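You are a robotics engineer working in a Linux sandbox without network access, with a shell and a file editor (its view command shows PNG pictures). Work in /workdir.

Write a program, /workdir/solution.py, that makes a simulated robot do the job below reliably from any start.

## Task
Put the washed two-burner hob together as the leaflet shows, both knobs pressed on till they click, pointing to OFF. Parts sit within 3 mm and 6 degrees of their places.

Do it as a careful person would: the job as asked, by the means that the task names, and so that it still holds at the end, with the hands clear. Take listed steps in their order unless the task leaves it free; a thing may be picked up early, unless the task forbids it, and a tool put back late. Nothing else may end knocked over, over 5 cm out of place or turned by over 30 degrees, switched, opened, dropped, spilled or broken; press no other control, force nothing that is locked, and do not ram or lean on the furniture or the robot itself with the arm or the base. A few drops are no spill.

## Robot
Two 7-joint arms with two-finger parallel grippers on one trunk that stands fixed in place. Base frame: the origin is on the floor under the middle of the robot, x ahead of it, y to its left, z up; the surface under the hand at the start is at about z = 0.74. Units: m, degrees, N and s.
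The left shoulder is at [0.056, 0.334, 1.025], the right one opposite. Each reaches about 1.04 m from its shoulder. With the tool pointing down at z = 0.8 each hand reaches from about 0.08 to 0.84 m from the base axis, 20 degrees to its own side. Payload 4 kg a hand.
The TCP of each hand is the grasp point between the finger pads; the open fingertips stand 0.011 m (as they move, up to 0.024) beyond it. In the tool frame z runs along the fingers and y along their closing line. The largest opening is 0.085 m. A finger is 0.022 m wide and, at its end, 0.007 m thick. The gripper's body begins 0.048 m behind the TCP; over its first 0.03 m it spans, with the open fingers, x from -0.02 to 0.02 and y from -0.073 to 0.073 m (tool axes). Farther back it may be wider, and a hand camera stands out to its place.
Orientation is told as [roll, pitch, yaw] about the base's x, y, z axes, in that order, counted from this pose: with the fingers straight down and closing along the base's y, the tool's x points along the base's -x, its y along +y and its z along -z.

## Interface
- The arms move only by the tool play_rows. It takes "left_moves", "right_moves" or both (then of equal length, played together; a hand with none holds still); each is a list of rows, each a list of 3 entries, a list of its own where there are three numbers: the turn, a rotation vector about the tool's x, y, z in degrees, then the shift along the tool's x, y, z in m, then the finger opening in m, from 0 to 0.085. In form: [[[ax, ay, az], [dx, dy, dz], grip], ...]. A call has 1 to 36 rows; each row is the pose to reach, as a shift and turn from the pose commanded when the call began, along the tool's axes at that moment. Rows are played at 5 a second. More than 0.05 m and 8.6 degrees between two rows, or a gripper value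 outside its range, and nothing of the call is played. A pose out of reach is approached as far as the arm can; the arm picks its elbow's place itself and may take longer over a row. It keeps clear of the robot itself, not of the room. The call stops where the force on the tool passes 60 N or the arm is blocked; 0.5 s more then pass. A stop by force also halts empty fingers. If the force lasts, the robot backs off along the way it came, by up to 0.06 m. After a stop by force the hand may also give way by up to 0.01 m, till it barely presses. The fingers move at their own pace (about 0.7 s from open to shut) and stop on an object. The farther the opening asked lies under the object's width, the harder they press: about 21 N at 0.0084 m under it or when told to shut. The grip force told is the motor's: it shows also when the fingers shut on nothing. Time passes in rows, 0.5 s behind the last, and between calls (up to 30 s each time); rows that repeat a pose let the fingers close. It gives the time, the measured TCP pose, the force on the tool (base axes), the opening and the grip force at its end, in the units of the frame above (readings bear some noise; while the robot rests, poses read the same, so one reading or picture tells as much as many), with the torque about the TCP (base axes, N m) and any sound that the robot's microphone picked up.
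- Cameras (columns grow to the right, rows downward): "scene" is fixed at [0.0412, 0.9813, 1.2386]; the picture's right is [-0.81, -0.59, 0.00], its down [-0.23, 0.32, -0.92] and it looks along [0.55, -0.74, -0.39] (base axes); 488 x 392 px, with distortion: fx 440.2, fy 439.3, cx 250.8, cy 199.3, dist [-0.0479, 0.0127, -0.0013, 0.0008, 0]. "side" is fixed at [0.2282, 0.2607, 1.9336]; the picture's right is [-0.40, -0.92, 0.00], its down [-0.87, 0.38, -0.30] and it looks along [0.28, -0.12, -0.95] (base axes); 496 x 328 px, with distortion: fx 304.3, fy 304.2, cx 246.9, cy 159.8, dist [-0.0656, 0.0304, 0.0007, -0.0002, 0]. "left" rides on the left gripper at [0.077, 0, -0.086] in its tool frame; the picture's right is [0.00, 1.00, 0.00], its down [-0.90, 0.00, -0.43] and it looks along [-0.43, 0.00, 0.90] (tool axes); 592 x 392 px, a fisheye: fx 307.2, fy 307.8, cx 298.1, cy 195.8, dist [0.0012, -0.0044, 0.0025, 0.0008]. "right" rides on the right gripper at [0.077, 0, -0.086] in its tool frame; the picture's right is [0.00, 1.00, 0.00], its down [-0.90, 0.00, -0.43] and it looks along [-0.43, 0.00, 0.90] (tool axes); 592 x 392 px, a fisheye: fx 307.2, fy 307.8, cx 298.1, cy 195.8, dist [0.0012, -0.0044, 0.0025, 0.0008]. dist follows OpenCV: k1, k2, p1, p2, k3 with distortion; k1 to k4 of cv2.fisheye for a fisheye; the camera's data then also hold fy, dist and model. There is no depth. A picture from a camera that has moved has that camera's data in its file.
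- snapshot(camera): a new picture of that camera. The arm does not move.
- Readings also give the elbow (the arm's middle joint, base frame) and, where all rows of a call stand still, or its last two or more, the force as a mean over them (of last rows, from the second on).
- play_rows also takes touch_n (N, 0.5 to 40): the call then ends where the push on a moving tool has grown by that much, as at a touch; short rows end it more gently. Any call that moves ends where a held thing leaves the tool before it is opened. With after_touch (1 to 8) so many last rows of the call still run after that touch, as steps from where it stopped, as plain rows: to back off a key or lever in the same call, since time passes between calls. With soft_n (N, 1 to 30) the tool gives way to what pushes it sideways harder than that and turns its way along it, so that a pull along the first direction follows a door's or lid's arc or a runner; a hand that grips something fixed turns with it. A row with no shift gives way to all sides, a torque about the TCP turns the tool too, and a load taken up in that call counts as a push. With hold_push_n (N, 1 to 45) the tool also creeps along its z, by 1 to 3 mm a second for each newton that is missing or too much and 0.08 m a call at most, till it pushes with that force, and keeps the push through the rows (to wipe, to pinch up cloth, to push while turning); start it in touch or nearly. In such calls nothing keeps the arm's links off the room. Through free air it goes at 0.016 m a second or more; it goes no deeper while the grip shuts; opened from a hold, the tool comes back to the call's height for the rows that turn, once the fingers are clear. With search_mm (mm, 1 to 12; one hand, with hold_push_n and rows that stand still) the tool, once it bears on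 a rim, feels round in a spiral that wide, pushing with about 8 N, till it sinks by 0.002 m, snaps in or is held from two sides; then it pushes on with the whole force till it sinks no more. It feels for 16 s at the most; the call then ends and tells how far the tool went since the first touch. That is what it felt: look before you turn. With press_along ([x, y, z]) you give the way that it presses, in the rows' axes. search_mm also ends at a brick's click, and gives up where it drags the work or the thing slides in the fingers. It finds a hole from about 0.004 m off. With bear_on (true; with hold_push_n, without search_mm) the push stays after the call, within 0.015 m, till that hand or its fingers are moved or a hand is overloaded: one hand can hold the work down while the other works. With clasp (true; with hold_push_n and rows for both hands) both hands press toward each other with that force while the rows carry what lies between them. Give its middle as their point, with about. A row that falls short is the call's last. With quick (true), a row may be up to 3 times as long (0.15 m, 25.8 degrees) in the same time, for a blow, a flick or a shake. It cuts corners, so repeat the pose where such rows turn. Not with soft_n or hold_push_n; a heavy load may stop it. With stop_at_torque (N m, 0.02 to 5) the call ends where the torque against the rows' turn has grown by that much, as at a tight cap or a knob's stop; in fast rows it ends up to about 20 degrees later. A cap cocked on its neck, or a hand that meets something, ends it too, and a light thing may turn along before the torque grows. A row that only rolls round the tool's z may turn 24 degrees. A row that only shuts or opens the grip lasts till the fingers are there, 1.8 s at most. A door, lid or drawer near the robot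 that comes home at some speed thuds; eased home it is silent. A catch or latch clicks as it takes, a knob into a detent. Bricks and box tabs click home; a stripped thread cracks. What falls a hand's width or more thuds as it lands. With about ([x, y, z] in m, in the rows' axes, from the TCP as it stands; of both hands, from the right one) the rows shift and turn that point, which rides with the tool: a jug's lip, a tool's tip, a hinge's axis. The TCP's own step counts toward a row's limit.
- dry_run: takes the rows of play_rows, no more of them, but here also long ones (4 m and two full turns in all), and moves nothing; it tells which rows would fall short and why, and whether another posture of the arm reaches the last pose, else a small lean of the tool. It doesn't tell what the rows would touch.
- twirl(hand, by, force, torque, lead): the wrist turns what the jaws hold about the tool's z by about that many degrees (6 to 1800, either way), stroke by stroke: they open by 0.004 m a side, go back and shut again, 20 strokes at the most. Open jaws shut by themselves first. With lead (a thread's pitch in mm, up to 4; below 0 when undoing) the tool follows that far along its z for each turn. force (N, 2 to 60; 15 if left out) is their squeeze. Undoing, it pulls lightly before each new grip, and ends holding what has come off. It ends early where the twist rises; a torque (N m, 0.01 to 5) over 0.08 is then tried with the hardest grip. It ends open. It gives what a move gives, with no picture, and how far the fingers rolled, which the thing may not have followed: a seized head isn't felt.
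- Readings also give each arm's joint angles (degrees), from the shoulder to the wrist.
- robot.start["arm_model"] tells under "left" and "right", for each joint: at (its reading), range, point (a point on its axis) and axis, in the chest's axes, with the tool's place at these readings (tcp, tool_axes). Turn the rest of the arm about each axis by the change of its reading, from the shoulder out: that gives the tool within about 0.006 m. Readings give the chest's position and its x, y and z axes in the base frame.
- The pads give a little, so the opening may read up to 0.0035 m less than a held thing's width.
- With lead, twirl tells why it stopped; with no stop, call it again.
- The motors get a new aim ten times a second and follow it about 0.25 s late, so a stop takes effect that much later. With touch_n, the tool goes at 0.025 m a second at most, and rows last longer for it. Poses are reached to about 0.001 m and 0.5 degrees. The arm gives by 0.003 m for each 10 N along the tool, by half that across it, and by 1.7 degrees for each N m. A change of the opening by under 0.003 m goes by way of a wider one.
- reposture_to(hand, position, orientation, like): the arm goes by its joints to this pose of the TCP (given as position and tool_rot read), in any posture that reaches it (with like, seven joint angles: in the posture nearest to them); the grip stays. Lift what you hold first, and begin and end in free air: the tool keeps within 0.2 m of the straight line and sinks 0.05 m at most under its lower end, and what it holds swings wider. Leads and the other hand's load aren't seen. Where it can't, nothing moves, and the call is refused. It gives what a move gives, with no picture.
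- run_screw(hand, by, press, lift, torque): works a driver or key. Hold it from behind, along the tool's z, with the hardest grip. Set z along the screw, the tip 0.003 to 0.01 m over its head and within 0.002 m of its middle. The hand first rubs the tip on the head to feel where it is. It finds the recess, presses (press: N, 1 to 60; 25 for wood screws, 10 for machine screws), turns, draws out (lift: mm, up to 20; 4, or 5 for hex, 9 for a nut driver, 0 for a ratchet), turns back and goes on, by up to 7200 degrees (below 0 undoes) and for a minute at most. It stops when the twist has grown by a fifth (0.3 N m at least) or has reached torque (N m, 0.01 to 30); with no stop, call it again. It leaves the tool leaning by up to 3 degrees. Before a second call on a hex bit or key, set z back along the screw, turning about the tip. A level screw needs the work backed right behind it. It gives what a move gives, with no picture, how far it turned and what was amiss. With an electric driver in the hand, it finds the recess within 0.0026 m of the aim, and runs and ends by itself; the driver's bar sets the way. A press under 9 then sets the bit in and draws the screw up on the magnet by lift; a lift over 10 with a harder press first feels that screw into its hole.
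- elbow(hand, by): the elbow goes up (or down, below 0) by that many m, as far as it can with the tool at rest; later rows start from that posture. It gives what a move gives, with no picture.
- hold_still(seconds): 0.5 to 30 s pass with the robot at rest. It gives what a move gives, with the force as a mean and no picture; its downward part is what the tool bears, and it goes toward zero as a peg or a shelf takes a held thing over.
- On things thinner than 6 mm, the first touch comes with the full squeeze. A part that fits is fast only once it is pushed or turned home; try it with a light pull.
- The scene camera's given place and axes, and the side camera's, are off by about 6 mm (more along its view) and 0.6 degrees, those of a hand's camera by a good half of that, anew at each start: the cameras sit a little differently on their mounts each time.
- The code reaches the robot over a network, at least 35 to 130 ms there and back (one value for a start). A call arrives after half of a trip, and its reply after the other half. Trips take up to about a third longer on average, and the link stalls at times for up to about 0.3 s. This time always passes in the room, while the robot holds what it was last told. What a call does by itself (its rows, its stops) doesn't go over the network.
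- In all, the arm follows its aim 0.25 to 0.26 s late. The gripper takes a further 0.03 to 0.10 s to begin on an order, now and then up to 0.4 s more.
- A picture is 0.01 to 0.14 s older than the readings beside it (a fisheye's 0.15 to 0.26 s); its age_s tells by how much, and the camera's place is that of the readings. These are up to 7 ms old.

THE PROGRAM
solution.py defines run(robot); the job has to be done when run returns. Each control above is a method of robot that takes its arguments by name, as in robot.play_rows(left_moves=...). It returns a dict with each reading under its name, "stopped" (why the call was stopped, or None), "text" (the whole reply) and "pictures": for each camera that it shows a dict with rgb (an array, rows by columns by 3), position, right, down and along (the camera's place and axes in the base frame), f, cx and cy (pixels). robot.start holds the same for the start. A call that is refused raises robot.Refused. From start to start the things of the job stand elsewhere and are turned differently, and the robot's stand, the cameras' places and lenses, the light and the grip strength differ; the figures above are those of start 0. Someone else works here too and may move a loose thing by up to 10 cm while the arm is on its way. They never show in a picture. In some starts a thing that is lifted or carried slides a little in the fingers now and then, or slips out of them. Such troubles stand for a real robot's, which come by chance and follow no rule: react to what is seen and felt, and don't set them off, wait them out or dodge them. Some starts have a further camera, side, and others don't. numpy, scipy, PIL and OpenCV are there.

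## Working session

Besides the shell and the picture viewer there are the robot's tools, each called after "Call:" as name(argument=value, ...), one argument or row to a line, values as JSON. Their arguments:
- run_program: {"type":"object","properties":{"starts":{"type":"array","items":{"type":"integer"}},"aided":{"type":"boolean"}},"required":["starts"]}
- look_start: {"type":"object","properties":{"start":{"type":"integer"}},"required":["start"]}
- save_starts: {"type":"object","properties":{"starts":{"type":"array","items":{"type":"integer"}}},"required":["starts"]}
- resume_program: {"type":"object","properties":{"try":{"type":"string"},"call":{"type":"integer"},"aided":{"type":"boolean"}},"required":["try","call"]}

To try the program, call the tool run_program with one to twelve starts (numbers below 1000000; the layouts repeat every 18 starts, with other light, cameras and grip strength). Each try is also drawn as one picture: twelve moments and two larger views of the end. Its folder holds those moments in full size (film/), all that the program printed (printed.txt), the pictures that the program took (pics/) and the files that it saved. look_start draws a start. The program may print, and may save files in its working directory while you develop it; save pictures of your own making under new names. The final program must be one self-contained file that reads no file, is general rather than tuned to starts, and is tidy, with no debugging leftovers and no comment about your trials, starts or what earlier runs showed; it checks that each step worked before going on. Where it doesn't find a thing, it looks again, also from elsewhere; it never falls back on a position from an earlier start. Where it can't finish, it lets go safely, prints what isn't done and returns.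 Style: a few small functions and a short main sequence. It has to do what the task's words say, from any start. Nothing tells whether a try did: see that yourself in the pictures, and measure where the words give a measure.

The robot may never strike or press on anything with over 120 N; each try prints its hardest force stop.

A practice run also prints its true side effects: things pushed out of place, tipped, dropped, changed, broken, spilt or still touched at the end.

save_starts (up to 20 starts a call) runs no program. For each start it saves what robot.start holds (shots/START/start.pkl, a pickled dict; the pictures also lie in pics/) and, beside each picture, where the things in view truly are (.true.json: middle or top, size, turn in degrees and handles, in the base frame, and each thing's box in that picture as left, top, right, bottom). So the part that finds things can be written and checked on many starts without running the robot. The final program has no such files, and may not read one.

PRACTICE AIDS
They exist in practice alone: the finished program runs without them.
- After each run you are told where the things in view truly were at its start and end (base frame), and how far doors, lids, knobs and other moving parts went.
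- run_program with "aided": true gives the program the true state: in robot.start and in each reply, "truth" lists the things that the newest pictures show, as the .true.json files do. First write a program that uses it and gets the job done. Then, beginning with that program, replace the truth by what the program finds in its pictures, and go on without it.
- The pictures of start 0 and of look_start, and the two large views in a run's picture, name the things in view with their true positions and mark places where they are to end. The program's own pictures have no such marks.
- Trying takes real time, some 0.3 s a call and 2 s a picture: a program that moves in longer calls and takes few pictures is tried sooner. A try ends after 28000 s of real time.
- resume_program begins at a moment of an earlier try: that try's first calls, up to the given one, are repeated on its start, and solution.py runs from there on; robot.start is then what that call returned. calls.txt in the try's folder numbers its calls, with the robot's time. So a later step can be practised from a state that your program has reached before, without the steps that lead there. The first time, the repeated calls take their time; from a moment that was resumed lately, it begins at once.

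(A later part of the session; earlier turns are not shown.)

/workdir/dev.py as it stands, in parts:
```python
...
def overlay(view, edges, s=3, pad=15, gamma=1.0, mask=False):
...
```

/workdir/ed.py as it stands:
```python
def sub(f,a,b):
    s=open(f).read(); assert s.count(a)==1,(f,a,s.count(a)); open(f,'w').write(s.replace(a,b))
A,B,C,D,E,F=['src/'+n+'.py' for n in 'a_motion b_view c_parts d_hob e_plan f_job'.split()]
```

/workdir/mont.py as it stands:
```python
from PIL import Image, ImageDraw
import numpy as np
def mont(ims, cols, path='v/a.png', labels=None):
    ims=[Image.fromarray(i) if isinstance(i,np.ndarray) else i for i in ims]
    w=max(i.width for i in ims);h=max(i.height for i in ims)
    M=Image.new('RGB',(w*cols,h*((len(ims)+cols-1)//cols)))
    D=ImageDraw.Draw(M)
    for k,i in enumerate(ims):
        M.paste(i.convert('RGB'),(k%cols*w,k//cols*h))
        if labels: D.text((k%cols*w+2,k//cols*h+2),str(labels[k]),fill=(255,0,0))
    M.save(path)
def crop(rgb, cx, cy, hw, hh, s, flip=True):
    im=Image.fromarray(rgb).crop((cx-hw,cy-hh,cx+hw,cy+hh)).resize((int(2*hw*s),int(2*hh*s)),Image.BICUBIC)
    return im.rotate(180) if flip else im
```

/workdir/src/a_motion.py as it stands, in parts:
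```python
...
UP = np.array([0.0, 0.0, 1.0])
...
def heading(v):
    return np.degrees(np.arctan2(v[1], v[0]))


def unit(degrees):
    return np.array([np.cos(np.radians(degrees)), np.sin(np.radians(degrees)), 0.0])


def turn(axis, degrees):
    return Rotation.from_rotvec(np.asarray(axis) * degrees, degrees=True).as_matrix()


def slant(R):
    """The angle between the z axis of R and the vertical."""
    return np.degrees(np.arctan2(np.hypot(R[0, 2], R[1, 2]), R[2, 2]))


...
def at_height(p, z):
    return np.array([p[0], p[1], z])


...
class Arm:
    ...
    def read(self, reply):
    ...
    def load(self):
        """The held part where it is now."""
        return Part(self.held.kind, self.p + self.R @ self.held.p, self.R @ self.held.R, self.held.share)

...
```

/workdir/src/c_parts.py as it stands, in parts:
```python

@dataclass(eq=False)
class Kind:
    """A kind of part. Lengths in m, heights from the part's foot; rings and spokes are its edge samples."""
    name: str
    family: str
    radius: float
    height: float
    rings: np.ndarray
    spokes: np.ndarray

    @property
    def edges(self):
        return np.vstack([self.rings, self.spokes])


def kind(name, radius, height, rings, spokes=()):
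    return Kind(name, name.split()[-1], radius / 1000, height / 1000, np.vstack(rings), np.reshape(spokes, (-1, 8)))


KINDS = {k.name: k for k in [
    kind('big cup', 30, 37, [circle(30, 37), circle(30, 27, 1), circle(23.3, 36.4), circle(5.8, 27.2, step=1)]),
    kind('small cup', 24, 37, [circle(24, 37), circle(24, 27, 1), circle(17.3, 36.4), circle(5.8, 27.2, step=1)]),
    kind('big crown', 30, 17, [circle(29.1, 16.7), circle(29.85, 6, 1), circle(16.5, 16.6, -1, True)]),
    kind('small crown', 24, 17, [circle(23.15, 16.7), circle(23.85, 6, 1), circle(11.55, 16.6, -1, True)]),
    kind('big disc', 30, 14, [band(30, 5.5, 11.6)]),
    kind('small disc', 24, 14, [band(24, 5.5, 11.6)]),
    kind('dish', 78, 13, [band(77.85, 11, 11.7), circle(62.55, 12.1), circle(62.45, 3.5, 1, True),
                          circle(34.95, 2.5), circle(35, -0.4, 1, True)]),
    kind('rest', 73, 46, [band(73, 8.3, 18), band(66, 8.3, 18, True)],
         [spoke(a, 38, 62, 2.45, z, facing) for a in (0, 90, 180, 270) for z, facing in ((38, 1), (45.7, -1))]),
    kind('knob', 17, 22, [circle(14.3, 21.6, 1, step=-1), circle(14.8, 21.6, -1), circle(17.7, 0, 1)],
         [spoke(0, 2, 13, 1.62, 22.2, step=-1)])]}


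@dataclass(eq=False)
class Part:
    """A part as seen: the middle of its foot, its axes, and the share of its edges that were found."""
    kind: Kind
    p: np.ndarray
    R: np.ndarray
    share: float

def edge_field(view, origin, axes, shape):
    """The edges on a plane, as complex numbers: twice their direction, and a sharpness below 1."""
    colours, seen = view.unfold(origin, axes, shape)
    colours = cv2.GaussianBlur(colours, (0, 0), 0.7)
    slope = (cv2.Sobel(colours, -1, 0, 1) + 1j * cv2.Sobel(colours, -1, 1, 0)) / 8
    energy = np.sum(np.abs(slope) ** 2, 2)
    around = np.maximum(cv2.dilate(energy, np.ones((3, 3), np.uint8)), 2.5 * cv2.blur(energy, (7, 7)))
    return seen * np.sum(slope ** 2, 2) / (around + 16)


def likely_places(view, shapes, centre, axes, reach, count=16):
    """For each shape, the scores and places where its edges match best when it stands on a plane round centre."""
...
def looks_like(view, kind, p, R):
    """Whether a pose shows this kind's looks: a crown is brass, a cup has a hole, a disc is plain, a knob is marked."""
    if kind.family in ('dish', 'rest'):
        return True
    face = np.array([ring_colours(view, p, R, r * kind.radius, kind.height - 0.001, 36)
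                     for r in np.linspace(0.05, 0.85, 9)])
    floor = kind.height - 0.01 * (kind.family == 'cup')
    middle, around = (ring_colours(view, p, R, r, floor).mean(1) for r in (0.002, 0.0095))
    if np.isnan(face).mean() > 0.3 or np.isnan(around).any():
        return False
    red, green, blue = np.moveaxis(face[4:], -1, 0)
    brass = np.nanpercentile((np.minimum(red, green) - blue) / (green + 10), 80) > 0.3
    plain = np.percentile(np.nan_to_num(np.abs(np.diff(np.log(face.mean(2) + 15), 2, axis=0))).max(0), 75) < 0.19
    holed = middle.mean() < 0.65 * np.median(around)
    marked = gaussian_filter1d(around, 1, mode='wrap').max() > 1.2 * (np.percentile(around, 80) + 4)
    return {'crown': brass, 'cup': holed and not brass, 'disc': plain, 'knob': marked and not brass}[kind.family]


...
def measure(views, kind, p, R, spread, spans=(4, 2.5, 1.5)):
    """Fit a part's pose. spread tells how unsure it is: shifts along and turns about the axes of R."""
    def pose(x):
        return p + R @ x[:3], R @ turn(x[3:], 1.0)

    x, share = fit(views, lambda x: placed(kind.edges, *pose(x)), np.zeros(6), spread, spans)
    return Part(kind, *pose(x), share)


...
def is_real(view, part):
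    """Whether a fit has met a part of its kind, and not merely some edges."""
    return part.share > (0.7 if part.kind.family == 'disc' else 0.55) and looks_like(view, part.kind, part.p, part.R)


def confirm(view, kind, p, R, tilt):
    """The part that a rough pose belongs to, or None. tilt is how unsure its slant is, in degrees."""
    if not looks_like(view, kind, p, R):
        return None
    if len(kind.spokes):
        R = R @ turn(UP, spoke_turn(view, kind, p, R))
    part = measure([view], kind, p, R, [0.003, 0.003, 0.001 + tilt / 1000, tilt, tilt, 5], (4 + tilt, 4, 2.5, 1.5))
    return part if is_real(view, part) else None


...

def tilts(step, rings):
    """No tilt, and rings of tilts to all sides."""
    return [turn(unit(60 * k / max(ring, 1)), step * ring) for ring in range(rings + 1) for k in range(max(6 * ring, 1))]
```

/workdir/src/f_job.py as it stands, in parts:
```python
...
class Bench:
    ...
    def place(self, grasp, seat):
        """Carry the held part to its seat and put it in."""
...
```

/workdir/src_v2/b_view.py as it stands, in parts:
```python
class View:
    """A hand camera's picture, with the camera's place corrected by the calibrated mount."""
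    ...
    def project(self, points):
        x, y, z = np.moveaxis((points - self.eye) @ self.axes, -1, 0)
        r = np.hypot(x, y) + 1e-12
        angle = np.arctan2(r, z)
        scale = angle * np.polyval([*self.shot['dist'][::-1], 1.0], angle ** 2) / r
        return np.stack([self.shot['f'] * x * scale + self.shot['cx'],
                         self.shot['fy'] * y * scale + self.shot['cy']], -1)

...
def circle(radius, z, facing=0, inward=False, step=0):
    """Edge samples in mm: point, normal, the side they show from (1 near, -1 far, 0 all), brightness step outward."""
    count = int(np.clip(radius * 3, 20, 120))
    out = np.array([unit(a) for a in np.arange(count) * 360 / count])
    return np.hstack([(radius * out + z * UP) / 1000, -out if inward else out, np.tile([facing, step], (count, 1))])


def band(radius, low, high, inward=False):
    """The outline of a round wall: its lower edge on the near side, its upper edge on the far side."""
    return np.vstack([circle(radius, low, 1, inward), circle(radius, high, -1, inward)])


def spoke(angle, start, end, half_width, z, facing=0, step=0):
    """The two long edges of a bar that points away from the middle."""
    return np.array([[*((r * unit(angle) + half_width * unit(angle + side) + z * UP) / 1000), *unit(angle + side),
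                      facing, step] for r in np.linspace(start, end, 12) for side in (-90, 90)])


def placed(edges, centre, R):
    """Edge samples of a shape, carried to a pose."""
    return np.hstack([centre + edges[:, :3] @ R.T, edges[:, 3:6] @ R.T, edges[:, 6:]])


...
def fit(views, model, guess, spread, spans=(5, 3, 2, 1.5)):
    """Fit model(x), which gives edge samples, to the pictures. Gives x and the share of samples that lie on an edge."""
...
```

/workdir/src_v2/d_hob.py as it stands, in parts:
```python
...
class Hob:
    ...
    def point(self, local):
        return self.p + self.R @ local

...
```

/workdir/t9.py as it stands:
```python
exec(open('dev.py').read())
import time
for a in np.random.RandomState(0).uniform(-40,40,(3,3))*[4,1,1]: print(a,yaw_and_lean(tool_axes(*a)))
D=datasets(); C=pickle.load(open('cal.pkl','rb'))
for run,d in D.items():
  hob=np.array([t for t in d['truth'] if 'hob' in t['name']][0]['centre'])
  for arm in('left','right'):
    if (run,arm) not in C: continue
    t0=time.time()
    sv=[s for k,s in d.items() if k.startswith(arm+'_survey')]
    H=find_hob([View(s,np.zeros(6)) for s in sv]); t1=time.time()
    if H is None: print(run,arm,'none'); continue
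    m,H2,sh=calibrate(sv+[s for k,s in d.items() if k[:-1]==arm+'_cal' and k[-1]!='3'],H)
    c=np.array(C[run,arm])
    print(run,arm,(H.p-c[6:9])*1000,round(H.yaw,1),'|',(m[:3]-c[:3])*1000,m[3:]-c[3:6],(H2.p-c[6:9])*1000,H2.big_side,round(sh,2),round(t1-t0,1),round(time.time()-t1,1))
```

Call:
run_program(
  starts=[19,20,21,22,23,24,25,26],
  aided=true,
)

```text
start 19: the program ran to its end; ended at 624 s after 285 calls; force stops 0; side effects: none; picture: runs/023_start19/film.png
truly, at the start (base frame, m): big burner cup middle [0.436, 0.263, 0.758], turned 152.0 degrees; spill dish middle [0.615, 0.354, 0.746], turned -69.0 degrees; big flame crown middle [0.463, -0.13, 0.748], turned -110.0 degrees; big burner disc middle [0.464, 0.374, 0.747], turned -11.0 degrees; pot rest middle [0.835, 0.395, 0.763], turned -104.0 degrees; small burner cup middle [0.46, -0.267, 0.758], turned -69.0 degrees; spill dish middle [0.601, -0.417, 0.746], turned -94.0 degrees; small flame crown middle [0.44, 0.171, 0.748], turned -27.0 degrees; small burner disc middle [0.473, -0.345, 0.747], turned 7.0 degrees; pot rest middle [0.838, -0.486, 0.763], turned -16.0 degrees; control knob middle [0.491, 0.059, 0.751], turned 93.0 degrees; control knob middle [0.463, -0.033, 0.751], turned -140.0 degrees; two-burner hob middle [0.671, -0.027, 0.779], turned -90.0 degrees
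truly, at the end (base frame, m): big burner cup middle [0.691, 0.108, 0.794], turned 136.0 degrees; spill dish middle [0.615, 0.354, 0.746], turned -69.0 degrees; big flame crown middle [0.463, -0.13, 0.748], turned -110.0 degrees; big burner disc middle [0.464, 0.374, 0.747], turned -11.0 degrees; pot rest middle [0.835, 0.395, 0.763], turned -104.0 degrees; small burner cup middle [0.488, -0.208, 0.76], turned -143.0 degrees; spill dish middle [0.601, -0.417, 0.746], turned -94.0 degrees; small flame crown middle [0.44, 0.171, 0.748], turned -27.0 degrees; small burner disc middle [0.473, -0.345, 0.747], turned 7.0 degrees; pot rest middle [0.838, -0.486, 0.763], turned -16.0 degrees; control knob middle [0.491, 0.059, 0.751], turned 93.0 degrees; control knob middle [0.463, -0.033, 0.751], turned -140.0 degrees
Stopped: the small cup could not be pinned down
Not done: right cup, left dish, right dish, left crown, right crown, left disc, right disc, left rest, right rest, left knob, right knob

start 20: the program ran to its end; ended at 840 s after 287 calls; force stops 0; side effects: none; picture: runs/023_start20/film.png
truly, at the start (base frame, m): big burner cup middle [0.421, 0.312, 0.758], turned -75.0 degrees; spill dish middle [0.56, 0.514, 0.746], turned 72.0 degrees; big flame crown middle [0.399, -0.05, 0.748], turned -82.0 degrees; big burner disc middle [0.381, 0.408, 0.747], turned -59.0 degrees; pot rest middle [0.783, 0.463, 0.763], turned -81.0 degrees; small burner cup middle [0.371, -0.169, 0.758], turned 13.0 degrees; spill dish middle [0.535, -0.326, 0.746], turned -90.0 degrees; small flame crown middle [0.403, 0.165, 0.748], turned -93.0 degrees; small burner disc middle [0.4, -0.267, 0.747], turned -130.0 degrees; pot rest middle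 [0.745, -0.351, 0.763], turned 47.0 degrees; control knob middle [0.376, 0.039, 0.751], turned 101.0 degrees; control knob middle [0.436, 0.039, 0.751], turned 30.0 degrees; two-burner hob middle [0.621, 0.073, 0.779], turned -90.0 degrees
truly, at the end (base frame, m): big burner cup middle [0.398, 0.308, 0.764], turned -79.0 degrees; spill dish middle [0.56, 0.514, 0.746], turned 72.0 degrees; big flame crown middle [0.399, -0.05, 0.748], turned -82.0 degrees; big burner disc middle [0.381, 0.408, 0.747], turned -59.0 degrees; pot rest middle [0.783, 0.463, 0.763], turned -81.0 degrees; small burner cup middle [0.371, -0.169, 0.758], turned 13.0 degrees; spill dish middle [0.535, -0.326, 0.746], turned -90.0 degrees; small flame crown middle [0.403, 0.165, 0.748], turned -93.0 degrees; small burner disc middle [0.4, -0.267, 0.747], turned -130.0 degrees; pot rest middle [0.745, -0.351, 0.763], turned 47.0 degrees; control knob middle [0.376, 0.039, 0.751], turned 101.0 degrees; control knob middle [0.436, 0.039, 0.751], turned 30.0 degrees
Stopped: the big cup could not be pinned down
Not done: left cup, right cup, left dish, right dish, left crown, right crown, left disc, right disc, left rest, right rest, left knob, right knob

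start 21: the program ran to its end; ended at 494 s after 253 calls; force stops 0; side effects: none; picture: runs/023_start21/film.png
truly, at the start (base frame, m): big burner cup middle [0.464, 0.269, 0.758], turned -167.0 degrees; spill dish middle [0.661, 0.514, 0.746], turned -78.0 degrees; big flame crown middle [0.472, 0.019, 0.748], turned -83.0 degrees; big burner disc middle [0.433, 0.438, 0.747], turned -103.0 degrees; pot rest middle [0.915, 0.52, 0.763], turned -164.0 degrees; small burner cup middle [0.452, -0.093, 0.758], turned 66.0 degrees; spill dish middle [0.589, -0.309, 0.746], turned -89.0 degrees; small flame crown middle [0.455, 0.524, 0.748], turned 114.0 degrees; small burner disc middle [0.454, -0.177, 0.747], turned 100.0 degrees; pot rest middle [0.805, -0.279, 0.763], turned 10.0 degrees; control knob middle [0.46, 0.096, 0.751], turned 109.0 degrees; control knob middle [0.482, 0.167, 0.751], turned -110.0 degrees; two-burner hob middle [0.671, 0.123, 0.779], turned -90.0 degrees
truly, at the end (base frame, m): big burner cup middle [0.69, 0.258, 0.794], turned -167.0 degrees; spill dish middle [0.661, 0.514, 0.746], turned -78.0 degrees; big flame crown middle [0.472, 0.019, 0.748], turned -83.0 degrees; big burner disc middle [0.433, 0.438, 0.747], turned -103.0 degrees; pot rest middle [0.915, 0.52, 0.763], turned -164.0 degrees; small burner cup middle [0.577, -0.011, 0.826], turned 40.0 degrees; spill dish middle [0.589, -0.309, 0.746], turned -89.0 degrees; small flame crown middle [0.455, 0.524, 0.748], turned 114.0 degrees; small burner disc middle [0.454, -0.177, 0.747], turned 100.0 degrees; pot rest middle [0.805, -0.279, 0.763], turned 10.0 degrees; control knob middle [0.46, 0.096, 0.751], turned 109.0 degrees; control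 knob middle [0.482, 0.167, 0.751], turned -110.0 degrees
Stopped: the small cup could not be pinned down
Not done: right cup, left dish, right dish, left crown, right crown, left disc, right disc, left rest, right rest, left knob, right knob

start 22: the program ran to its end; ended at 1230 s after 609 calls; force stops 0; side effects: none; picture: runs/023_start22/film.png
truly, at the start (base frame, m): big burner cup middle [0.354, 0.185, 0.758], turned -162.0 degrees; spill dish middle [0.509, 0.355, 0.746], turned -98.0 degrees; big flame crown middle [0.366, -0.171, 0.748], turned -87.0 degrees; big burner disc middle [0.359, 0.369, 0.747], turned -84.0 degrees; pot rest middle [0.729, 0.41, 0.763], turned -129.0 degrees; small burner cup middle [0.343, -0.29, 0.758], turned 1.0 degrees; spill dish middle [0.501, -0.411, 0.746], turned -88.0 degrees; small flame crown middle [0.355, 0.101, 0.748], turned -102.0 degrees; small burner disc middle [0.369, -0.435, 0.747], turned 41.0 degrees; pot rest middle [0.77, -0.444, 0.763], turned 84.0 degrees; control knob middle [0.347, 0.027, 0.751], turned 50.0 degrees; control knob middle [0.377, -0.036, 0.751], turned -57.0 degrees; two-burner hob middle [0.571, -0.027, 0.779], turned -90.0 degrees; hob leaflet middle [0.84, -0.077, 0.873], turned -90.0 degrees
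truly, at the end (base frame, m): big burner cup middle [0.592, 0.108, 0.794], turned -154.0 degrees; spill dish middle [0.591, -0.163, 0.802], turned -146.0 degrees; big flame crown middle [0.592, 0.108, 0.815], turned -57.0 degrees; big burner disc middle [0.396, 0.324, 0.747], turned -176.0 degrees; pot rest middle [0.729, 0.41, 0.763], turned -129.0 degrees; small burner cup middle [0.592, -0.162, 0.794], turned 14.0 degrees; spill dish middle [0.591, 0.109, 0.802], turned -49.0 degrees; small flame crown middle [0.593, -0.162, 0.815], turned -138.0 degrees; small burner disc middle [0.369, -0.435, 0.747], turned 41.0 degrees; pot rest middle [0.77, -0.444, 0.763], turned 84.0 degrees; control knob middle [0.347, 0.027, 0.751], turned 50.0 degrees; control knob middle [0.377, -0.036, 0.751], turned -57.0 degrees
Stopped: no big disc was found
Not done: left disc, right disc, left rest, right rest, left knob, right knob

start 23: the program ran to its end; ended at 1552 s after 766 calls; force stops 0; side effects: none; picture: runs/023_start23/film.png
truly, at the start (base frame, m): big burner cup middle [0.406, 0.264, 0.758], turned -92.0 degrees; spill dish middle [0.57, 0.586, 0.746], turned -71.0 degrees; big flame crown middle [0.414, 0.013, 0.748], turned -99.0 degrees; big burner disc middle [0.496, 0.422, 0.747], turned -92.0 degrees; pot rest middle [0.821, 0.501, 0.763], turned -108.0 degrees; small burner cup middle [0.388, -0.128, 0.758], turned -162.0 degrees; spill dish middle [0.521, -0.235, 0.746], turned -90.0 degrees; small flame crown middle [0.38, 0.488, 0.748], turned 123.0 degrees; small burner disc middle [0.392, -0.293, 0.747], turned -67.0 degrees; pot rest middle [0.781, -0.278, 0.763], turned -30.0 degrees; control knob middle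 [0.42, 0.187, 0.751], turned 26.0 degrees; control knob middle [0.424, 0.089, 0.751], turned -173.0 degrees; two-burner hob middle [0.621, 0.122, 0.779], turned -90.0 degrees
truly, at the end (base frame, m): big burner cup middle [0.641, 0.258, 0.794], turned -100.0 degrees; spill dish middle [0.64, 0.258, 0.802], turned -108.0 degrees; big flame crown middle [0.642, 0.257, 0.815], turned -75.0 degrees; big burner disc middle [0.482, 0.45, 0.747], turned 136.0 degrees; pot rest middle [0.821, 0.501, 0.763], turned -108.0 degrees; small burner cup middle [0.641, -0.012, 0.794], turned -172.0 degrees; spill dish middle [0.64, -0.012, 0.802], turned -80.0 degrees; small flame crown middle [0.641, -0.012, 0.815], turned 60.0 degrees; small burner disc middle [0.392, -0.293, 0.747], turned -67.0 degrees; pot rest middle [0.781, -0.278, 0.763], turned -30.0 degrees; control knob middle [0.42, 0.187, 0.751], turned 26.0 degrees; control knob middle [0.424, 0.089, 0.751], turned -173.0 degrees
Stopped: the big disc could not be pinned down
Not done: left disc, right disc, left rest, right rest, left knob, right knob

start 24: the program ran to its end; ended at 595 s after 392 calls; force stops 0; side effects: none; picture: runs/023_start24/film.png
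truly, at the start (base frame, m): big burner cup middle [0.349, 0.272, 0.758], turned -95.0 degrees; spill dish middle [0.445, 0.492, 0.746], turned 66.0 degrees; big flame crown middle [0.372, -0.036, 0.748], turned 168.0 degrees; big burner disc middle [0.707, 0.385, 0.747], turned 8.0 degrees; pot rest middle [0.663, 0.53, 0.763], turned -13.0 degrees; small burner cup middle [0.361, -0.118, 0.758], turned 85.0 degrees; spill dish middle [0.525, -0.376, 0.746], turned -76.0 degrees; small flame crown middle [0.329, 0.172, 0.748], turned -29.0 degrees; small burner disc middle [0.374, -0.241, 0.747], turned 26.0 degrees; pot rest middle [0.734, -0.373, 0.763], turned 19.0 degrees; control knob middle [0.361, 0.1, 0.751], turned -20.0 degrees; control knob middle [0.377, 0.044, 0.751], turned -94.0 degrees; two-burner hob middle [0.571, 0.072, 0.779], turned -90.0 degrees
truly, at the end (base frame, m): big burner cup middle [0.591, 0.208, 0.794], turned -86.0 degrees; spill dish middle [0.592, 0.207, 0.802], turned 33.0 degrees; big flame crown middle [0.59, 0.207, 0.815], turned -160.0 degrees; big burner disc middle [0.707, 0.385, 0.747], turned 8.0 degrees; pot rest middle [0.663, 0.53, 0.763], turned -13.0 degrees; small burner cup middle [0.591, -0.063, 0.794], turned 70.0 degrees; spill dish middle [0.591, -0.062, 0.802], turned -34.0 degrees; small flame crown middle [0.329, 0.172, 0.748], turned -29.0 degrees; small burner disc middle [0.374, -0.241, 0.747], turned 26.0 degrees; pot rest middle [0.734, -0.373, 0.763], turned 19.0 degrees; control knob middle [0.361, 0.1, 0.751], turned -20.0 degrees; control knob middle [0.377, 0.044, 0.751], turned -94.0 degrees
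Stopped: the left arm did not get to [0.591 0.208 0.92 ]: stopped in row 4 (left hand): the held thing left the tool; the commanded pose is now the measured one
Not done: left crown, right crown, left disc, right disc, left rest, right rest, left knob, right knob

start 25: the program ran to its end; ended at 468 s after 249 calls; force stops 0; side effects: none; picture: runs/023_start25/film.png
truly, at the start (base frame, m): big burner cup middle [0.474, 0.277, 0.758], turned -95.0 degrees; spill dish middle [0.605, 0.465, 0.746], turned -140.0 degrees; big flame crown middle [0.446, -0.092, 0.748], turned -94.0 degrees; big burner disc middle [0.43, 0.439, 0.747], turned -86.0 degrees; pot rest middle [0.917, 0.448, 0.763], turned 62.0 degrees; small burner cup middle [0.445, -0.18, 0.758], turned 162.0 degrees; spill dish middle [0.624, -0.296, 0.746], turned 86.0 degrees; small flame crown middle [0.473, 0.163, 0.748], turned 56.0 degrees; small burner disc middle [0.437, -0.328, 0.747], turned -177.0 degrees; pot rest middle [0.876, -0.29, 0.763], turned 169.0 degrees; control knob middle [0.483, 0.048, 0.751], turned -179.0 degrees; control knob middle [0.42, 0.059, 0.751], turned 14.0 degrees; two-burner hob middle [0.671, 0.073, 0.779], turned -90.0 degrees
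truly, at the end (base frame, m): big burner cup middle [0.691, 0.208, 0.794], turned -29.0 degrees; spill dish middle [0.605, 0.465, 0.746], turned -140.0 degrees; big flame crown middle [0.446, -0.092, 0.748], turned -94.0 degrees; big burner disc middle [0.43, 0.439, 0.747], turned -86.0 degrees; pot rest middle [0.917, 0.448, 0.763], turned 62.0 degrees; small burner cup middle [0.436, -0.197, 0.76], turned 161.0 degrees; spill dish middle [0.624, -0.296, 0.746], turned 86.0 degrees; small flame crown middle [0.473, 0.163, 0.748], turned 56.0 degrees; small burner disc middle [0.437, -0.328, 0.747], turned -177.0 degrees; pot rest middle [0.876, -0.29, 0.763], turned 169.0 degrees; control knob middle [0.483, 0.048, 0.751], turned -179.0 degrees; control knob middle [0.42, 0.059, 0.751], turned 14.0 degrees
Stopped: the small cup could not be pinned down
Not done: right cup, left dish, right dish, left crown, right crown, left disc, right disc, left rest, right rest, left knob, right knob

start 26: the program ran to its end; ended at 193 s after 96 calls; force stops 0; side effects: none; picture: runs/023_start26/film.png
truly, at the start (base frame, m): big burner cup middle [0.466, 0.245, 0.758], turned -71.0 degrees; spill dish middle [0.653, 0.417, 0.746], turned -61.0 degrees; big flame crown middle [0.463, -0.141, 0.748], turned -7.0 degrees; big burner disc middle [0.441, 0.384, 0.747], turned -114.0 degrees; pot rest middle [0.888, 0.433, 0.763], turned -78.0 degrees; small burner cup middle [0.475, -0.224, 0.758], turned 67.0 degrees; spill dish middle [0.612, -0.362, 0.746], turned -80.0 degrees; small flame crown middle [0.448, 0.133, 0.748], turned 12.0 degrees; small burner disc middle [0.464, -0.358, 0.747], turned -152.0 degrees; pot rest middle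 [0.819, -0.366, 0.763], turned 79.0 degrees; control knob middle [0.484, 0.065, 0.751], turned -84.0 degrees; control knob middle [0.45, 0.001, 0.751], turned 26.0 degrees; two-burner hob middle [0.671, 0.023, 0.779], turned -90.0 degrees
truly, at the end (base frame, m): big burner cup middle [0.694, 0.157, 0.801], turned -70.0 degrees; spill dish middle [0.653, 0.417, 0.746], turned -61.0 degrees; big flame crown middle [0.463, -0.141, 0.748], turned -7.0 degrees; big burner disc middle [0.441, 0.384, 0.747], turned -114.0 degrees; pot rest middle [0.888, 0.433, 0.763], turned -78.0 degrees; small burner cup middle [0.475, -0.224, 0.758], turned 67.0 degrees; spill dish middle [0.612, -0.362, 0.746], turned -80.0 degrees; small flame crown middle [0.448, 0.133, 0.748], turned 12.0 degrees; small burner disc middle [0.464, -0.358, 0.747], turned -152.0 degrees; pot rest middle [0.819, -0.366, 0.763], turned 79.0 degrees; control knob middle [0.484, 0.065, 0.751], turned -84.0 degrees; control knob middle [0.45, 0.001, 0.751], turned 26.0 degrees
Stopped: the big cup is out of reach
Not done: left cup, right cup, left dish, right dish, left crown, right crown, left disc, right disc, left rest, right rest, left knob, right knob
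```

```bash
cd /workdir && python summ2.py 023
```

```text
##### 023_start19 [613s #54 {'inj': 3, 'drop': 3, 'search': 19, 'check': 1, 'astray': 17} Stopped: the small cup could not be pinned down

     right small cup [262s #29] fell: [('small burner cup', [0.488, -0.208, 0.76], 0.722, 71)]
##### 023_start20 [823s #60 {'inj': 1, 'drop': 1, 'search': 34, 'astray': 34} Stopped: the big cup could not be pinned down

     left big cup [146s #18] fell: [('big burner cup', [0.398, 0.308, 0.764], 0.726, 67)]
##### 023_start21 [485s #57 {'check': 1, 'inj': 1, 'drop': 1, 'search': 21, 'astray': 21, 'moved': 1} Stopped: the small cup could not be pinned down

     right small cup [196s #23] fell: [('small burner cup', [0.577, -0.011, 0.826], 0.788, 71)]
##### 023_start22 [1215s #109 {'inj': 6, 'drop': 6, 'search': 42, 'astray': 39, 'check': 9} Stopped: no big disc was found

     left big cup [142s #18] fell: [('big burner cup', [0.401, 0.163, 0.764], 0.731, 27)]
     left big cup [203s #23] fell: [('big burner cup', [0.553, 0.119, 0.804], 0.779, 10)]
     left dish [394s #43] fell: [('spill dish', [0.56, 0.284, 0.773], 0.721, 25)]
     left big disc [902s #85] fell: [('big burner disc', [0.396, 0.324, 0.747], 0.74, 180)]
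##### 023_start23 [1536s #137 {'inj': 8, 'drop': 8, 'check': 9, 'astray': 54, 'moved': 1, 'search': 56} Stopped: the big disc could not be pinned down

     left big cup [191s #26] fell: [('big burner cup', [0.602, 0.26, 0.804], 0.781, 9)]
     left big disc [688s #78] fell: [('big burner disc', [0.482, 0.45, 0.747], 0.74, 180)]
##### 023_start24 [589s #62 {'inj': 5, 'drop': 7, 'search': 4, 'astray': 4, 'check': 7} Stopped: the left arm did not get to [0.591 0.208 0.92 ]: stopped in row 4 (left hand): the held thing left the tool; the commanded pose is now the measured one

##### 023_start25 [458s #54 {'inj': 2, 'drop': 2, 'check': 4, 'astray': 18, 'search': 17} Stopped: the small cup could not be pinned down

     left big cup [142s #19] fell: [('big burner cup', [0.693, 0.205, 0.799], 0.768, 19)]
     right small cup [234s #29] fell: [('small burner cup', [0.436, -0.197, 0.76], 0.73, 71)]
##### 023_start26 [177s #22 {'inj': 1, 'drop': 1, 'check': 3, 'astray': 1} Stopped: the big cup is out of reach

     left big cup [149s #19] fell: [('big burner cup', [0.694, 0.157, 0.801], 0.762, 34)]
```

```bash
cd /workdir && for d in runs/023*; do awk -v d=${d#runs/023_} '/=====/{t=$4" "$5" "$6} /INJECT/{s=$0; sub(/.*INJECT /,"",s); print d, t, s}' $d/notes.txt; done | sed 's/burner //;s/flame //' | cut -c1-150; python - <<'EOF'
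exec(open('/workdir/dev.py').read())
ims=[];labs=[]
for d,idx,p in [('19',(30,31),[0.488,-0.208,0.76]),('20',(19,20),[0.398,0.308,0.764]),('21',(24,25),[0.577,-0.011,0.826]),('22',(86,87),[0.396,0.324,0.747]),('23',(79,80),[0.482,0.45,0.747]),('26',(20,21),[0.694,0.157,0.801])]:
    L=pickle.load(open(f'runs/023_start{d}/log.pkl','rb'))
    for i in idx:
        s=L[i-1]; v=View(s,s['mount']); c=v.project(np.array(p)).round().astype(int)
        im=cv2.getRectSubPix((255*(s['rgb']/255)**0.8).astype(np.uint8),(130,130),tuple(map(float,c)))
        ims.append(cv2.resize(im,None,fx=2,fy=2,interpolation=cv2.INTER_CUBIC)); labs.append(f'{d}:{i}')
mont(ims,4,labels=labs)
EOF
```

```text
start19 left big cup [0.437 0.261 0.816] [('big cup', [0.436, 0.262, 0.758], 0.74, 0)]
start19 left big cup [0.436 0.261 0.816] [('big cup', [0.436, 0.261, 0.758], 0.74, 0)]
start19 right small cup [ 0.523 -0.238  0.905] [('small cup', [0.488, -0.208, 0.76], 0.722, 71)]
start20 left big cup [0.422 0.312 0.903] [('big cup', [0.398, 0.308, 0.764], 0.726, 67)]
start21 right small cup [ 0.623 -0.036  0.908] [('small cup', [0.577, -0.011, 0.826], 0.788, 71)]
start22 left big cup [0.45  0.154 0.902] [('big cup', [0.401, 0.163, 0.764], 0.731, 27)]
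start22 left big cup [0.595 0.108 0.903] [('big cup', [0.553, 0.119, 0.804], 0.779, 10)]
start22 left dish  [0.561 0.31  0.874] [('spill dish', [0.513, 0.354, 0.746], 0.74, 0)]
start22 left dish  [0.564 0.245 0.889] [('spill dish', [0.56, 0.284, 0.773], 0.721, 25)]
start22 right small crown [0.356 0.101 0.838] [('small crown', [0.353, 0.106, 0.748], 0.74, 0)]
start22 left big disc [0.469 0.249 0.885] [('big disc', [0.396, 0.324, 0.747], 0.74, 180)]
start23 left big cup [0.638 0.259 0.902] [('big cup', [0.602, 0.26, 0.804], 0.781, 9)]
start23 left big cup [0.641 0.257 0.836] [('big cup', [0.641, 0.258, 0.794], 0.776, 0)]
start23 left dish  [0.5   0.579 0.786] [('spill dish', [0.569, 0.584, 0.746], 0.74, 0)]
start23 right dish  [ 0.461 -0.272  0.811] [('spill dish', [0.518, -0.237, 0.746], 0.74, 0)]
start23 left big crown [0.541 0.151 0.885] [('big crown', [0.538, 0.147, 0.814], 0.806, 0)]
start23 left big crown [0.537 0.147 0.888] [('big crown', [0.539, 0.142, 0.814], 0.806, 0)]
start23 right small crown [ 0.638 -0.011  0.851] [('small crown', [0.641, -0.012, 0.815], 0.807, 0)]
start23 left big disc [0.495 0.422 0.884] [('big disc', [0.482, 0.45, 0.747], 0.74, 180)]
start24 left big cup [0.469 0.24  0.902] [('big cup', [0.427, 0.251, 0.824], 0.806, 0)]
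start24 left dish  [0.511 0.476 0.889] [('spill dish', [0.45, 0.495, 0.746], 0.74, 0)]
start24 left dish  [0.592 0.137 0.846] [('spill dish', [0.592, 0.207, 0.802], 0.796, 0)]
start24 right dish  [ 0.618 -0.076  0.892] [('spill dish', [0.57, -0.168, 0.812], 0.806, 0)]
start24 left big crown [0.591 0.208 0.838] [('big crown', [0.591, 0.208, 0.815], 0.807, 0)]
start25 left big cup [0.692 0.209 0.852] [('big cup', [0.693, 0.205, 0.799], 0.768, 19)]
start25 right small cup [ 0.444 -0.179  0.889] [('small cup', [0.436, -0.197, 0.76], 0.73, 71)]
start26 left big cup [0.692 0.158 0.877] [('big cup', [0.694, 0.157, 0.801], 0.762, 34)]
```

View /workdir/v/a.png

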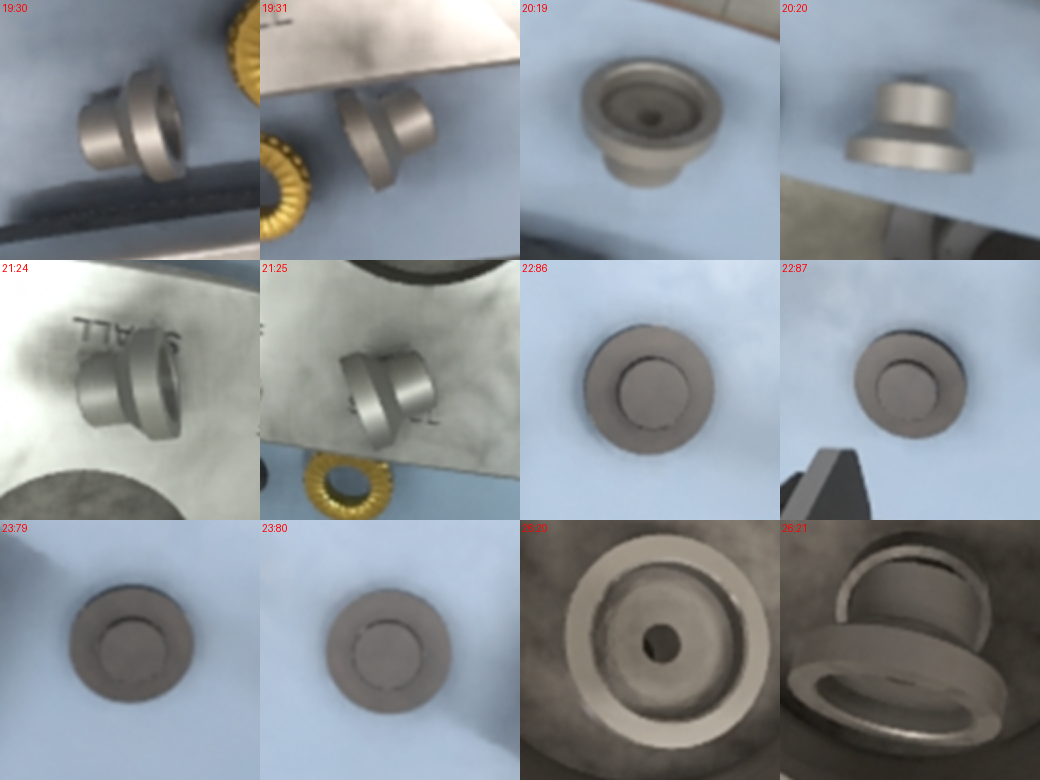

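```bash
cd /workdir && python - <<'EOF'
exec(open('/workdir/dev.py').read())
S=pickle.load(open('shots/0/start.pkl','rb'))
print({k:np.round(v,3).tolist() for k,v in S['arm_model']['left'].items()})
EOF
tail -7 runs/023_start26/notes.txt | cut -c1-330; grep -n -B1 -A6 'left the tool' runs/023_start24/notes.txt | tail -14 | cut -c1-170; grep -l dry_run *.py src_v1/*
```

```text
[153s #19] STOP stopped: the held thing left the tool; the commanded pose is now the measured one
[153s #19] resync left [-0.157  0.607  0.014] [-0.036 -0.298  0.194]
[153s #19] TROUBLE the left arm did not get to [0.692 0.158 0.84 ]: stopped: the held thing left the tool; the commanded pose is now the measured one [0.692 0.158 0.877]
[159s #20] check [0.698 0.343 1.496] [ 1.153  1.187 -0.   ] 0.368 [([0.694, 0.157], [0.762, 0.84], -70.0, 34)]
[168s #21] check [ 0.876 -0.05  -0.767] [1.161 0.098 0.   ] 0.335 [([0.694, 0.157], [0.762, 0.84], -70.0, 34)]
[177s #22] check [ 0.835 -0.145 -0.727] [1.031 0.093 0.   ] 0.322 [([0.694, 0.157], [0.762, 0.84], -70.0, 34)]
[177s #22] astray [(array([0.6847505 , 0.15797532, 0.78434937]), 34, np.float64(0.7793427230046949))] [([0.694, 0.157], [0.762, 0.84], -70.0, 34)]
102:[483s #51] TROUBLE the right arm did not get to [ 0.546 -0.232  0.877]: stopped in row 5 (right hand): the held thing left the tool; the commanded pose is now the mea
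103-[491s #52] search [ 0.571 -0.168  0.805] 20 [] [([0.592, 0.207], [0.796, 0.809], 33.0, 0), ([0.579, -0.163], [0.806, 0.819], -55.0, 0)]
104-[491s #52] astray [(array([ 0.57884995, -0.16253783,  0.80667397]), 0, np.float64(0.8041237113402062)), (array([ 0.57876608, -0.16252741,  0.80694425]), 0, np.float64
105-[508s #53] look right [ 0.579 -0.163  0.807] [('dish', 0.8, 0)]
106-[514s #54] near [ 0.065 -0.194  0.37 ] 0.761
107-[516s #54] down False [ 0.792 -0.427  0.654] lean 0.313 twist 26.904 cost 0.564
108-[517s #54] grip 16.6 29.7
--
126-[583s #62] INJECT [0.591 0.208 0.838] [('big flame crown', [0.591, 0.208, 0.815], 0.807, 0)]
127:[587s #62] STOP stopped: the held thing left the tool; the commanded pose is now the measured one
128-[587s #62] resync left [0.039 0.785 0.22 ] [ 0.009 -0.008  0.082]
129:[587s #62] TROUBLE the left arm did not get to [0.59  0.206 0.839]: stopped: the held thing left the tool; the commanded pose is now the measured one [0.591 0.208 0.8
130:[589s #62] STOP stopped in row 4 (left hand): the held thing left the tool; the commanded pose is now the measured one
131-[589s #62] resync left [ 0.4 -0.2  0. ] [-0.001  0.141  0.001]
collect_main.pyTraceback (most recent call last):
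  File "<stdin>", line 3, in <module>
    return _wrapfunc(a, 'round', decimals=decimals, out=out)
    return _wrapit(obj, method, *args, **kwds)
    result = getattr(arr, method)(*args, **kwds)
numpy._core._exceptions._UFuncOutputCastingError: Cannot cast ufunc 'multiply' output from dtype('float64') to dtype('bool') with casting rule 'same_kind'
```

```bash
cd /workdir && python - <<'EOF'
exec(open('/workdir/dev.py').read())
S=pickle.load(open('shots/0/start.pkl','rb'))
for k,v in S['arm_model']['left'].items(): print(k,str(v)[:420])
EOF
grep -n -A8 dry_run collect_main.py | head -30; grep -A4 'Handling\|depth' t9.py | head -5
```

```text
at [-42.43, 29.99, -73.22, 93.23, 29.19, 78.86, 145.47]
range [[-175.0, 175.0], [-126.0, 126.0], [-175.0, 175.0], [2.0, 145.0], [-175.0, 175.0], [-117.0, 117.0], [-175.0, 175.0]]
point [[0.06, 0.33, -0.1284], [0.0564, 0.334, 0.0], [0.1297, 0.4096, 0.1822], [0.2046, 0.4756, 0.3675], [0.3705, 0.3548, 0.3303], [0.456, 0.2957, 0.3099], [0.456, 0.2956, 0.1425]]
axis [[0.0, 0.0, -1.0], [-0.6747, 0.7381, 0.0], [0.3689, 0.3372, 0.8661], [0.4173, 0.7726, -0.4785], [0.8084, -0.5561, -0.1929], [0.5668, 0.8239, 0.0], [0.0003, -0.0001, -1.0]]
slides [False, False, False, False, False, False, False]
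tcp [0.456, 0.2955, 0.0004]
tool_axes [[-1.0, -0.0001, -0.0003], [-0.0001, 1.0, -0.0001], [0.0003, -0.0001, -1.0]]
10:        r = robot.dry_run(left_moves=[[[0,0,0],[-0.2,0,0],0.085],[[0,0,0],[-0.5,0,0.1],0.085]]); print({k: v for k, v in r.items() if k != 'truth'})
11-    for A in arms:
12-        try:
13-            for k, (x, y, pit) in enumerate([(0.42, 0.13, 0), (0.42, 0.45, 0), (0.68, 0.45, -12), (0.68, 0.15, -12)]):
14-                A.move(np.array([x, A.side * y, 1.05]), tool_axes(0, 0, pit))
15-                out[f'{A.name}_survey{k}'] = A.picture()
16-        except Trouble as e: print(e)
17-        well = np.array([hob[0] + 0.018, hob[1] + A.side * 0.13, 0.80])
18-        for k, (tw, lean, dist) in enumerate([(0, 15, 0.2), (90, 25, 0.2), (180, 5, 0.2), (180, 30, 0.2), (270, 15, 0.2)]):
```

```bash
cd /workdir && cp -r src src_v3 && python - <<'EOF'
exec(open('/workdir/ed.py').read())
s=open(C).read()
i,j=s.index("@dataclass(eq=False)\nclass Kind"),s.index("def edge_field")
s=s[:i]+'''@dataclass(eq=False)
class Kind:
    """A kind of part. Lengths in m, heights from the part's foot; rings and spokes are its edge samples when upright."""
    name: str
    family: str
    radius: float
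    height: float
    profile: np.ndarray  # radius and height of each corner, for the parts that can tip over
    rings: np.ndarray
    spokes: np.ndarray


def kind(name, radius, height, profile, rings, spokes=()):
    return Kind(name, name.split()[-1], radius / 1000, height / 1000, np.reshape(profile, (-1, 2)) / 1000,
                np.vstack(rings), np.reshape(spokes, (-1, 8)))


def burner_kinds(size, radius, tube, bore):
    """The cup, crown and disc of one burner, from their sizes in mm."""
    return [kind(f'{size} cup', radius, 37, [(tube, 0), (tube, 20), (radius, 27), (radius, 37), (radius - 6.7, 37)],
                 [circle(radius, 37), circle(radius, 27, 1), circle(radius - 6.7, 36.4), circle(5.8, 27.2, step=1)]),
            kind(f'{size} crown', radius, 17,
                 [(bore, 0), (radius - 7.5, 0), (radius - 7.5, 6), (radius - 0.15, 6), (radius - 0.9, 16.7)],
                 [circle(radius - 0.9, 16.7), circle(radius - 0.15, 6, 1), circle(bore, 16.6, -1, True)]),
            kind(f'{size} disc', radius, 14, [(bore - 0.5, 0), (bore - 0.5, 5.5), (radius, 5.5), (radius, 11.6)],
                 [band(radius, 5.5, 11.6)])]


KINDS = {k.name: k for k in [
    *burner_kinds('big', 30, 18.5, 16.5), *burner_kinds('small', 24, 14.7, 11.55),
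    kind('dish', 78, 13, [], [band(77.85, 11, 11.7), circle(62.55, 12.1), circle(62.45, 3.5, 1, True),
                              circle(34.95, 2.5), circle(35, -0.4, 1, True)]),
    kind('rest', 73, 46, [], [band(73, 8.3, 18), band(66, 8.3, 18, True)],
         [spoke(a, 38, 62, 2.45, z, facing) for a in (0, 90, 180, 270) for z, facing in ((38, 1), (45.7, -1))]),
    kind('knob', 17, 22, [(17.7, 0), (14.6, 21.6)],
         [circle(14.3, 21.6, 1, step=-1), circle(14.8, 21.6, -1), circle(17.7, 0, 1)],
         [spoke(0, 2, 13, 1.62, 22.2, step=-1)])]}


@dataclass(eq=False)
class Part:
    """A part as seen: the middle of its foot, its axes, and the share of its edges that were found."""
    kind: Kind
    p: np.ndarray
    R: np.ndarray
    share: float


def is_tipped(kind, R):
    return len(kind.profile) > 0 and slant(R) > 42


def foot_height(kind, R):
    """How high the middle of a part's foot is over its lowest point."""
    return max((r * np.hypot(*R[:2, 2]) - z * R[2, 2] for r, z in kind.profile), default=0.0)


def outline(kind, R, sight):
    """The edge samples of a part with axes R, for an eye that lies in the direction sight."""
    if not is_tipped(kind, R):
        return np.vstack([kind.rings, kind.spokes])
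    (radii, heights), sight = kind.profile.T, sight @ R / np.linalg.norm(sight)
    rings = np.vstack([circle(r, z) for r, z in kind.profile * 1000])
    flanks = [np.array([np.interp(z, heights, radii) * unit(heading(sight) + side) + z * UP
                        for z in np.arange(0.001, heights[-1], 0.001)]) for side in (-90, 90)]
    points = np.vstack([rings[:, :3], *flanks])
    tangents = np.vstack([np.cross(UP, rings[:, 3:6]), *(np.gradient(flank, 0.001, axis=0) for flank in flanks)])
    normals = np.cross(tangents, sight)
    normals -= np.outer(normals @ R[2], R[2])
    sizes = np.linalg.norm(normals, axis=1, keepdims=True)
    x, y, z = np.moveaxis(points[:, None] + np.geomspace(0.002, 0.06, 16)[:, None] * sight, -1, 0)
    hidden = np.any(np.hypot(x, y) < np.interp(z, heights, radii, 0, 0) - 0.0002, axis=1)
    return np.hstack([points, normals / (sizes + 1e-9), np.zeros((len(points), 2))])[~hidden & (sizes[:, 0] > 0.4)]


'''+s[j:]
open(C,'w').write(s)
sub(C,"    if kind.family in ('dish', 'rest'):\n        return True","    if kind.family in ('dish', 'rest') or is_tipped(kind, R):\n        return True")
sub(C,"    x, share = fit(views, lambda x: placed(kind.edges, *pose(x))","    edges = outline(kind, R, views[-1].eye - p)\n    x, share = fit(views, lambda x: placed(edges, *pose(x))")
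sub(C,"    return part.share > (0.7 if part.kind.family == 'disc' else 0.55) and","    plain = part.kind.family == 'disc' or is_tipped(part.kind, part.R)\n    return part.share > (0.7 if plain else 0.55) and")
sub(C,"    if len(kind.spokes):\n        R =","    if len(kind.spokes) and not is_tipped(kind, R):\n        R =")
sub(C,'''def tilts(''','''def find_tipped(view, kind, centre, reach, allowed):
    """The best sighting of a part that lies on its head or on its side on the level of centre, or None."""
    sides = {'cup': [69], 'knob': [98]}.get(kind.family, [])
    turns = [turn([1, 0, 0], 180)] + [turn(unit(a), tilt) for tilt in sides for a in range(0, 360, 12)]
    shapes = [placed(outline(kind, R, view.eye - centre), foot_height(kind, R) * UP, R) for R in turns]
    places = [(score, p + foot_height(kind, R) * UP, R)
              for R, best in zip(turns, likely_places(view, shapes, centre, np.eye(3), reach, 4))
              for score, p in best if allowed(p)]
    places.sort(key=lambda place: -place[0])
    found = [confirm(view, kind, p, R, 3) for _, p, R in places[:10]]
    return max(filter(None, found), key=lambda part: part.share, default=None)


def tilts(''')
EOF
cat >> dev.py <<'EOF'
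Kind.edges=property(lambda k: np.vstack([k.rings,k.spokes]))
def ovp(v,f,s=250): return overlay(v,placed(outline(f.kind,f.R,v.eye-f.p),f.p,f.R),s=s,pad=10,gamma=0.8)
EOF
cat > t22.py <<'EOF'
exec(open('dev.py').read())
import time
ims=[];labs=[]
for d,n,idx,p,z in [('19','small cup',(30,31),[0.488,-0.208,0.76],.74),('20','big cup',(19,20),[0.398,0.308,0.764],.74),('21','small cup',(24,25),[0.577,-0.011,0.826],.806),('22','big disc',(86,87),[0.396,0.324,0.747],.74),('23','big disc',(79,80),[0.482,0.45,0.747],.74),('25','small cup',(30,31),[0.436, -0.197, 0.76],.74)]:
    L=pickle.load(open(f'runs/023_start{d}/log.pkl','rb'))
    for i in idx:
        s=L[i-1]; v=View(s,s['mount']); t0=time.time()
        f=find_tipped(v,KINDS[n],at_height(np.array(p)+[0.04,-0.03,0],z),0.1,lambda p:True)
        if not f: print(d,i,None); continue
        print(d,i,round(f.share,2),round(slant(f.R)),(f.p+f.R[:,2]*f.kind.height/2-p)*1000,round(time.time()-t0,1))
        ims.append(ovp(v,f)); labs.append(f'{d}:{i}')
mont(ims,4,labels=labs)
EOF
python t22.py
```

```text
19 30 None
19 31 0.74 72 [ 0.205 -0.288 -0.809] 3.7
20 19 0.84 66 [ 0.862 -1.232 -1.573] 6.2
20 20 None
21 24 None
21 25 0.78 71 [-0.023 -1.276  1.47 ] 4.4
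22 86 0.89 173 [ 0.603  0.301 -2.157] 0.3
22 87 0.81 179 [ 1.55   0.888 -0.834] 0.3
23 79 0.71 178 [-1.982 -0.865 -0.319] 0.3
23 80 0.91 172 [-1.829  0.061 -1.573] 0.1
25 30 0.71 70 [ 1.563 -0.979 -2.441] 3.8
25 31 None
```

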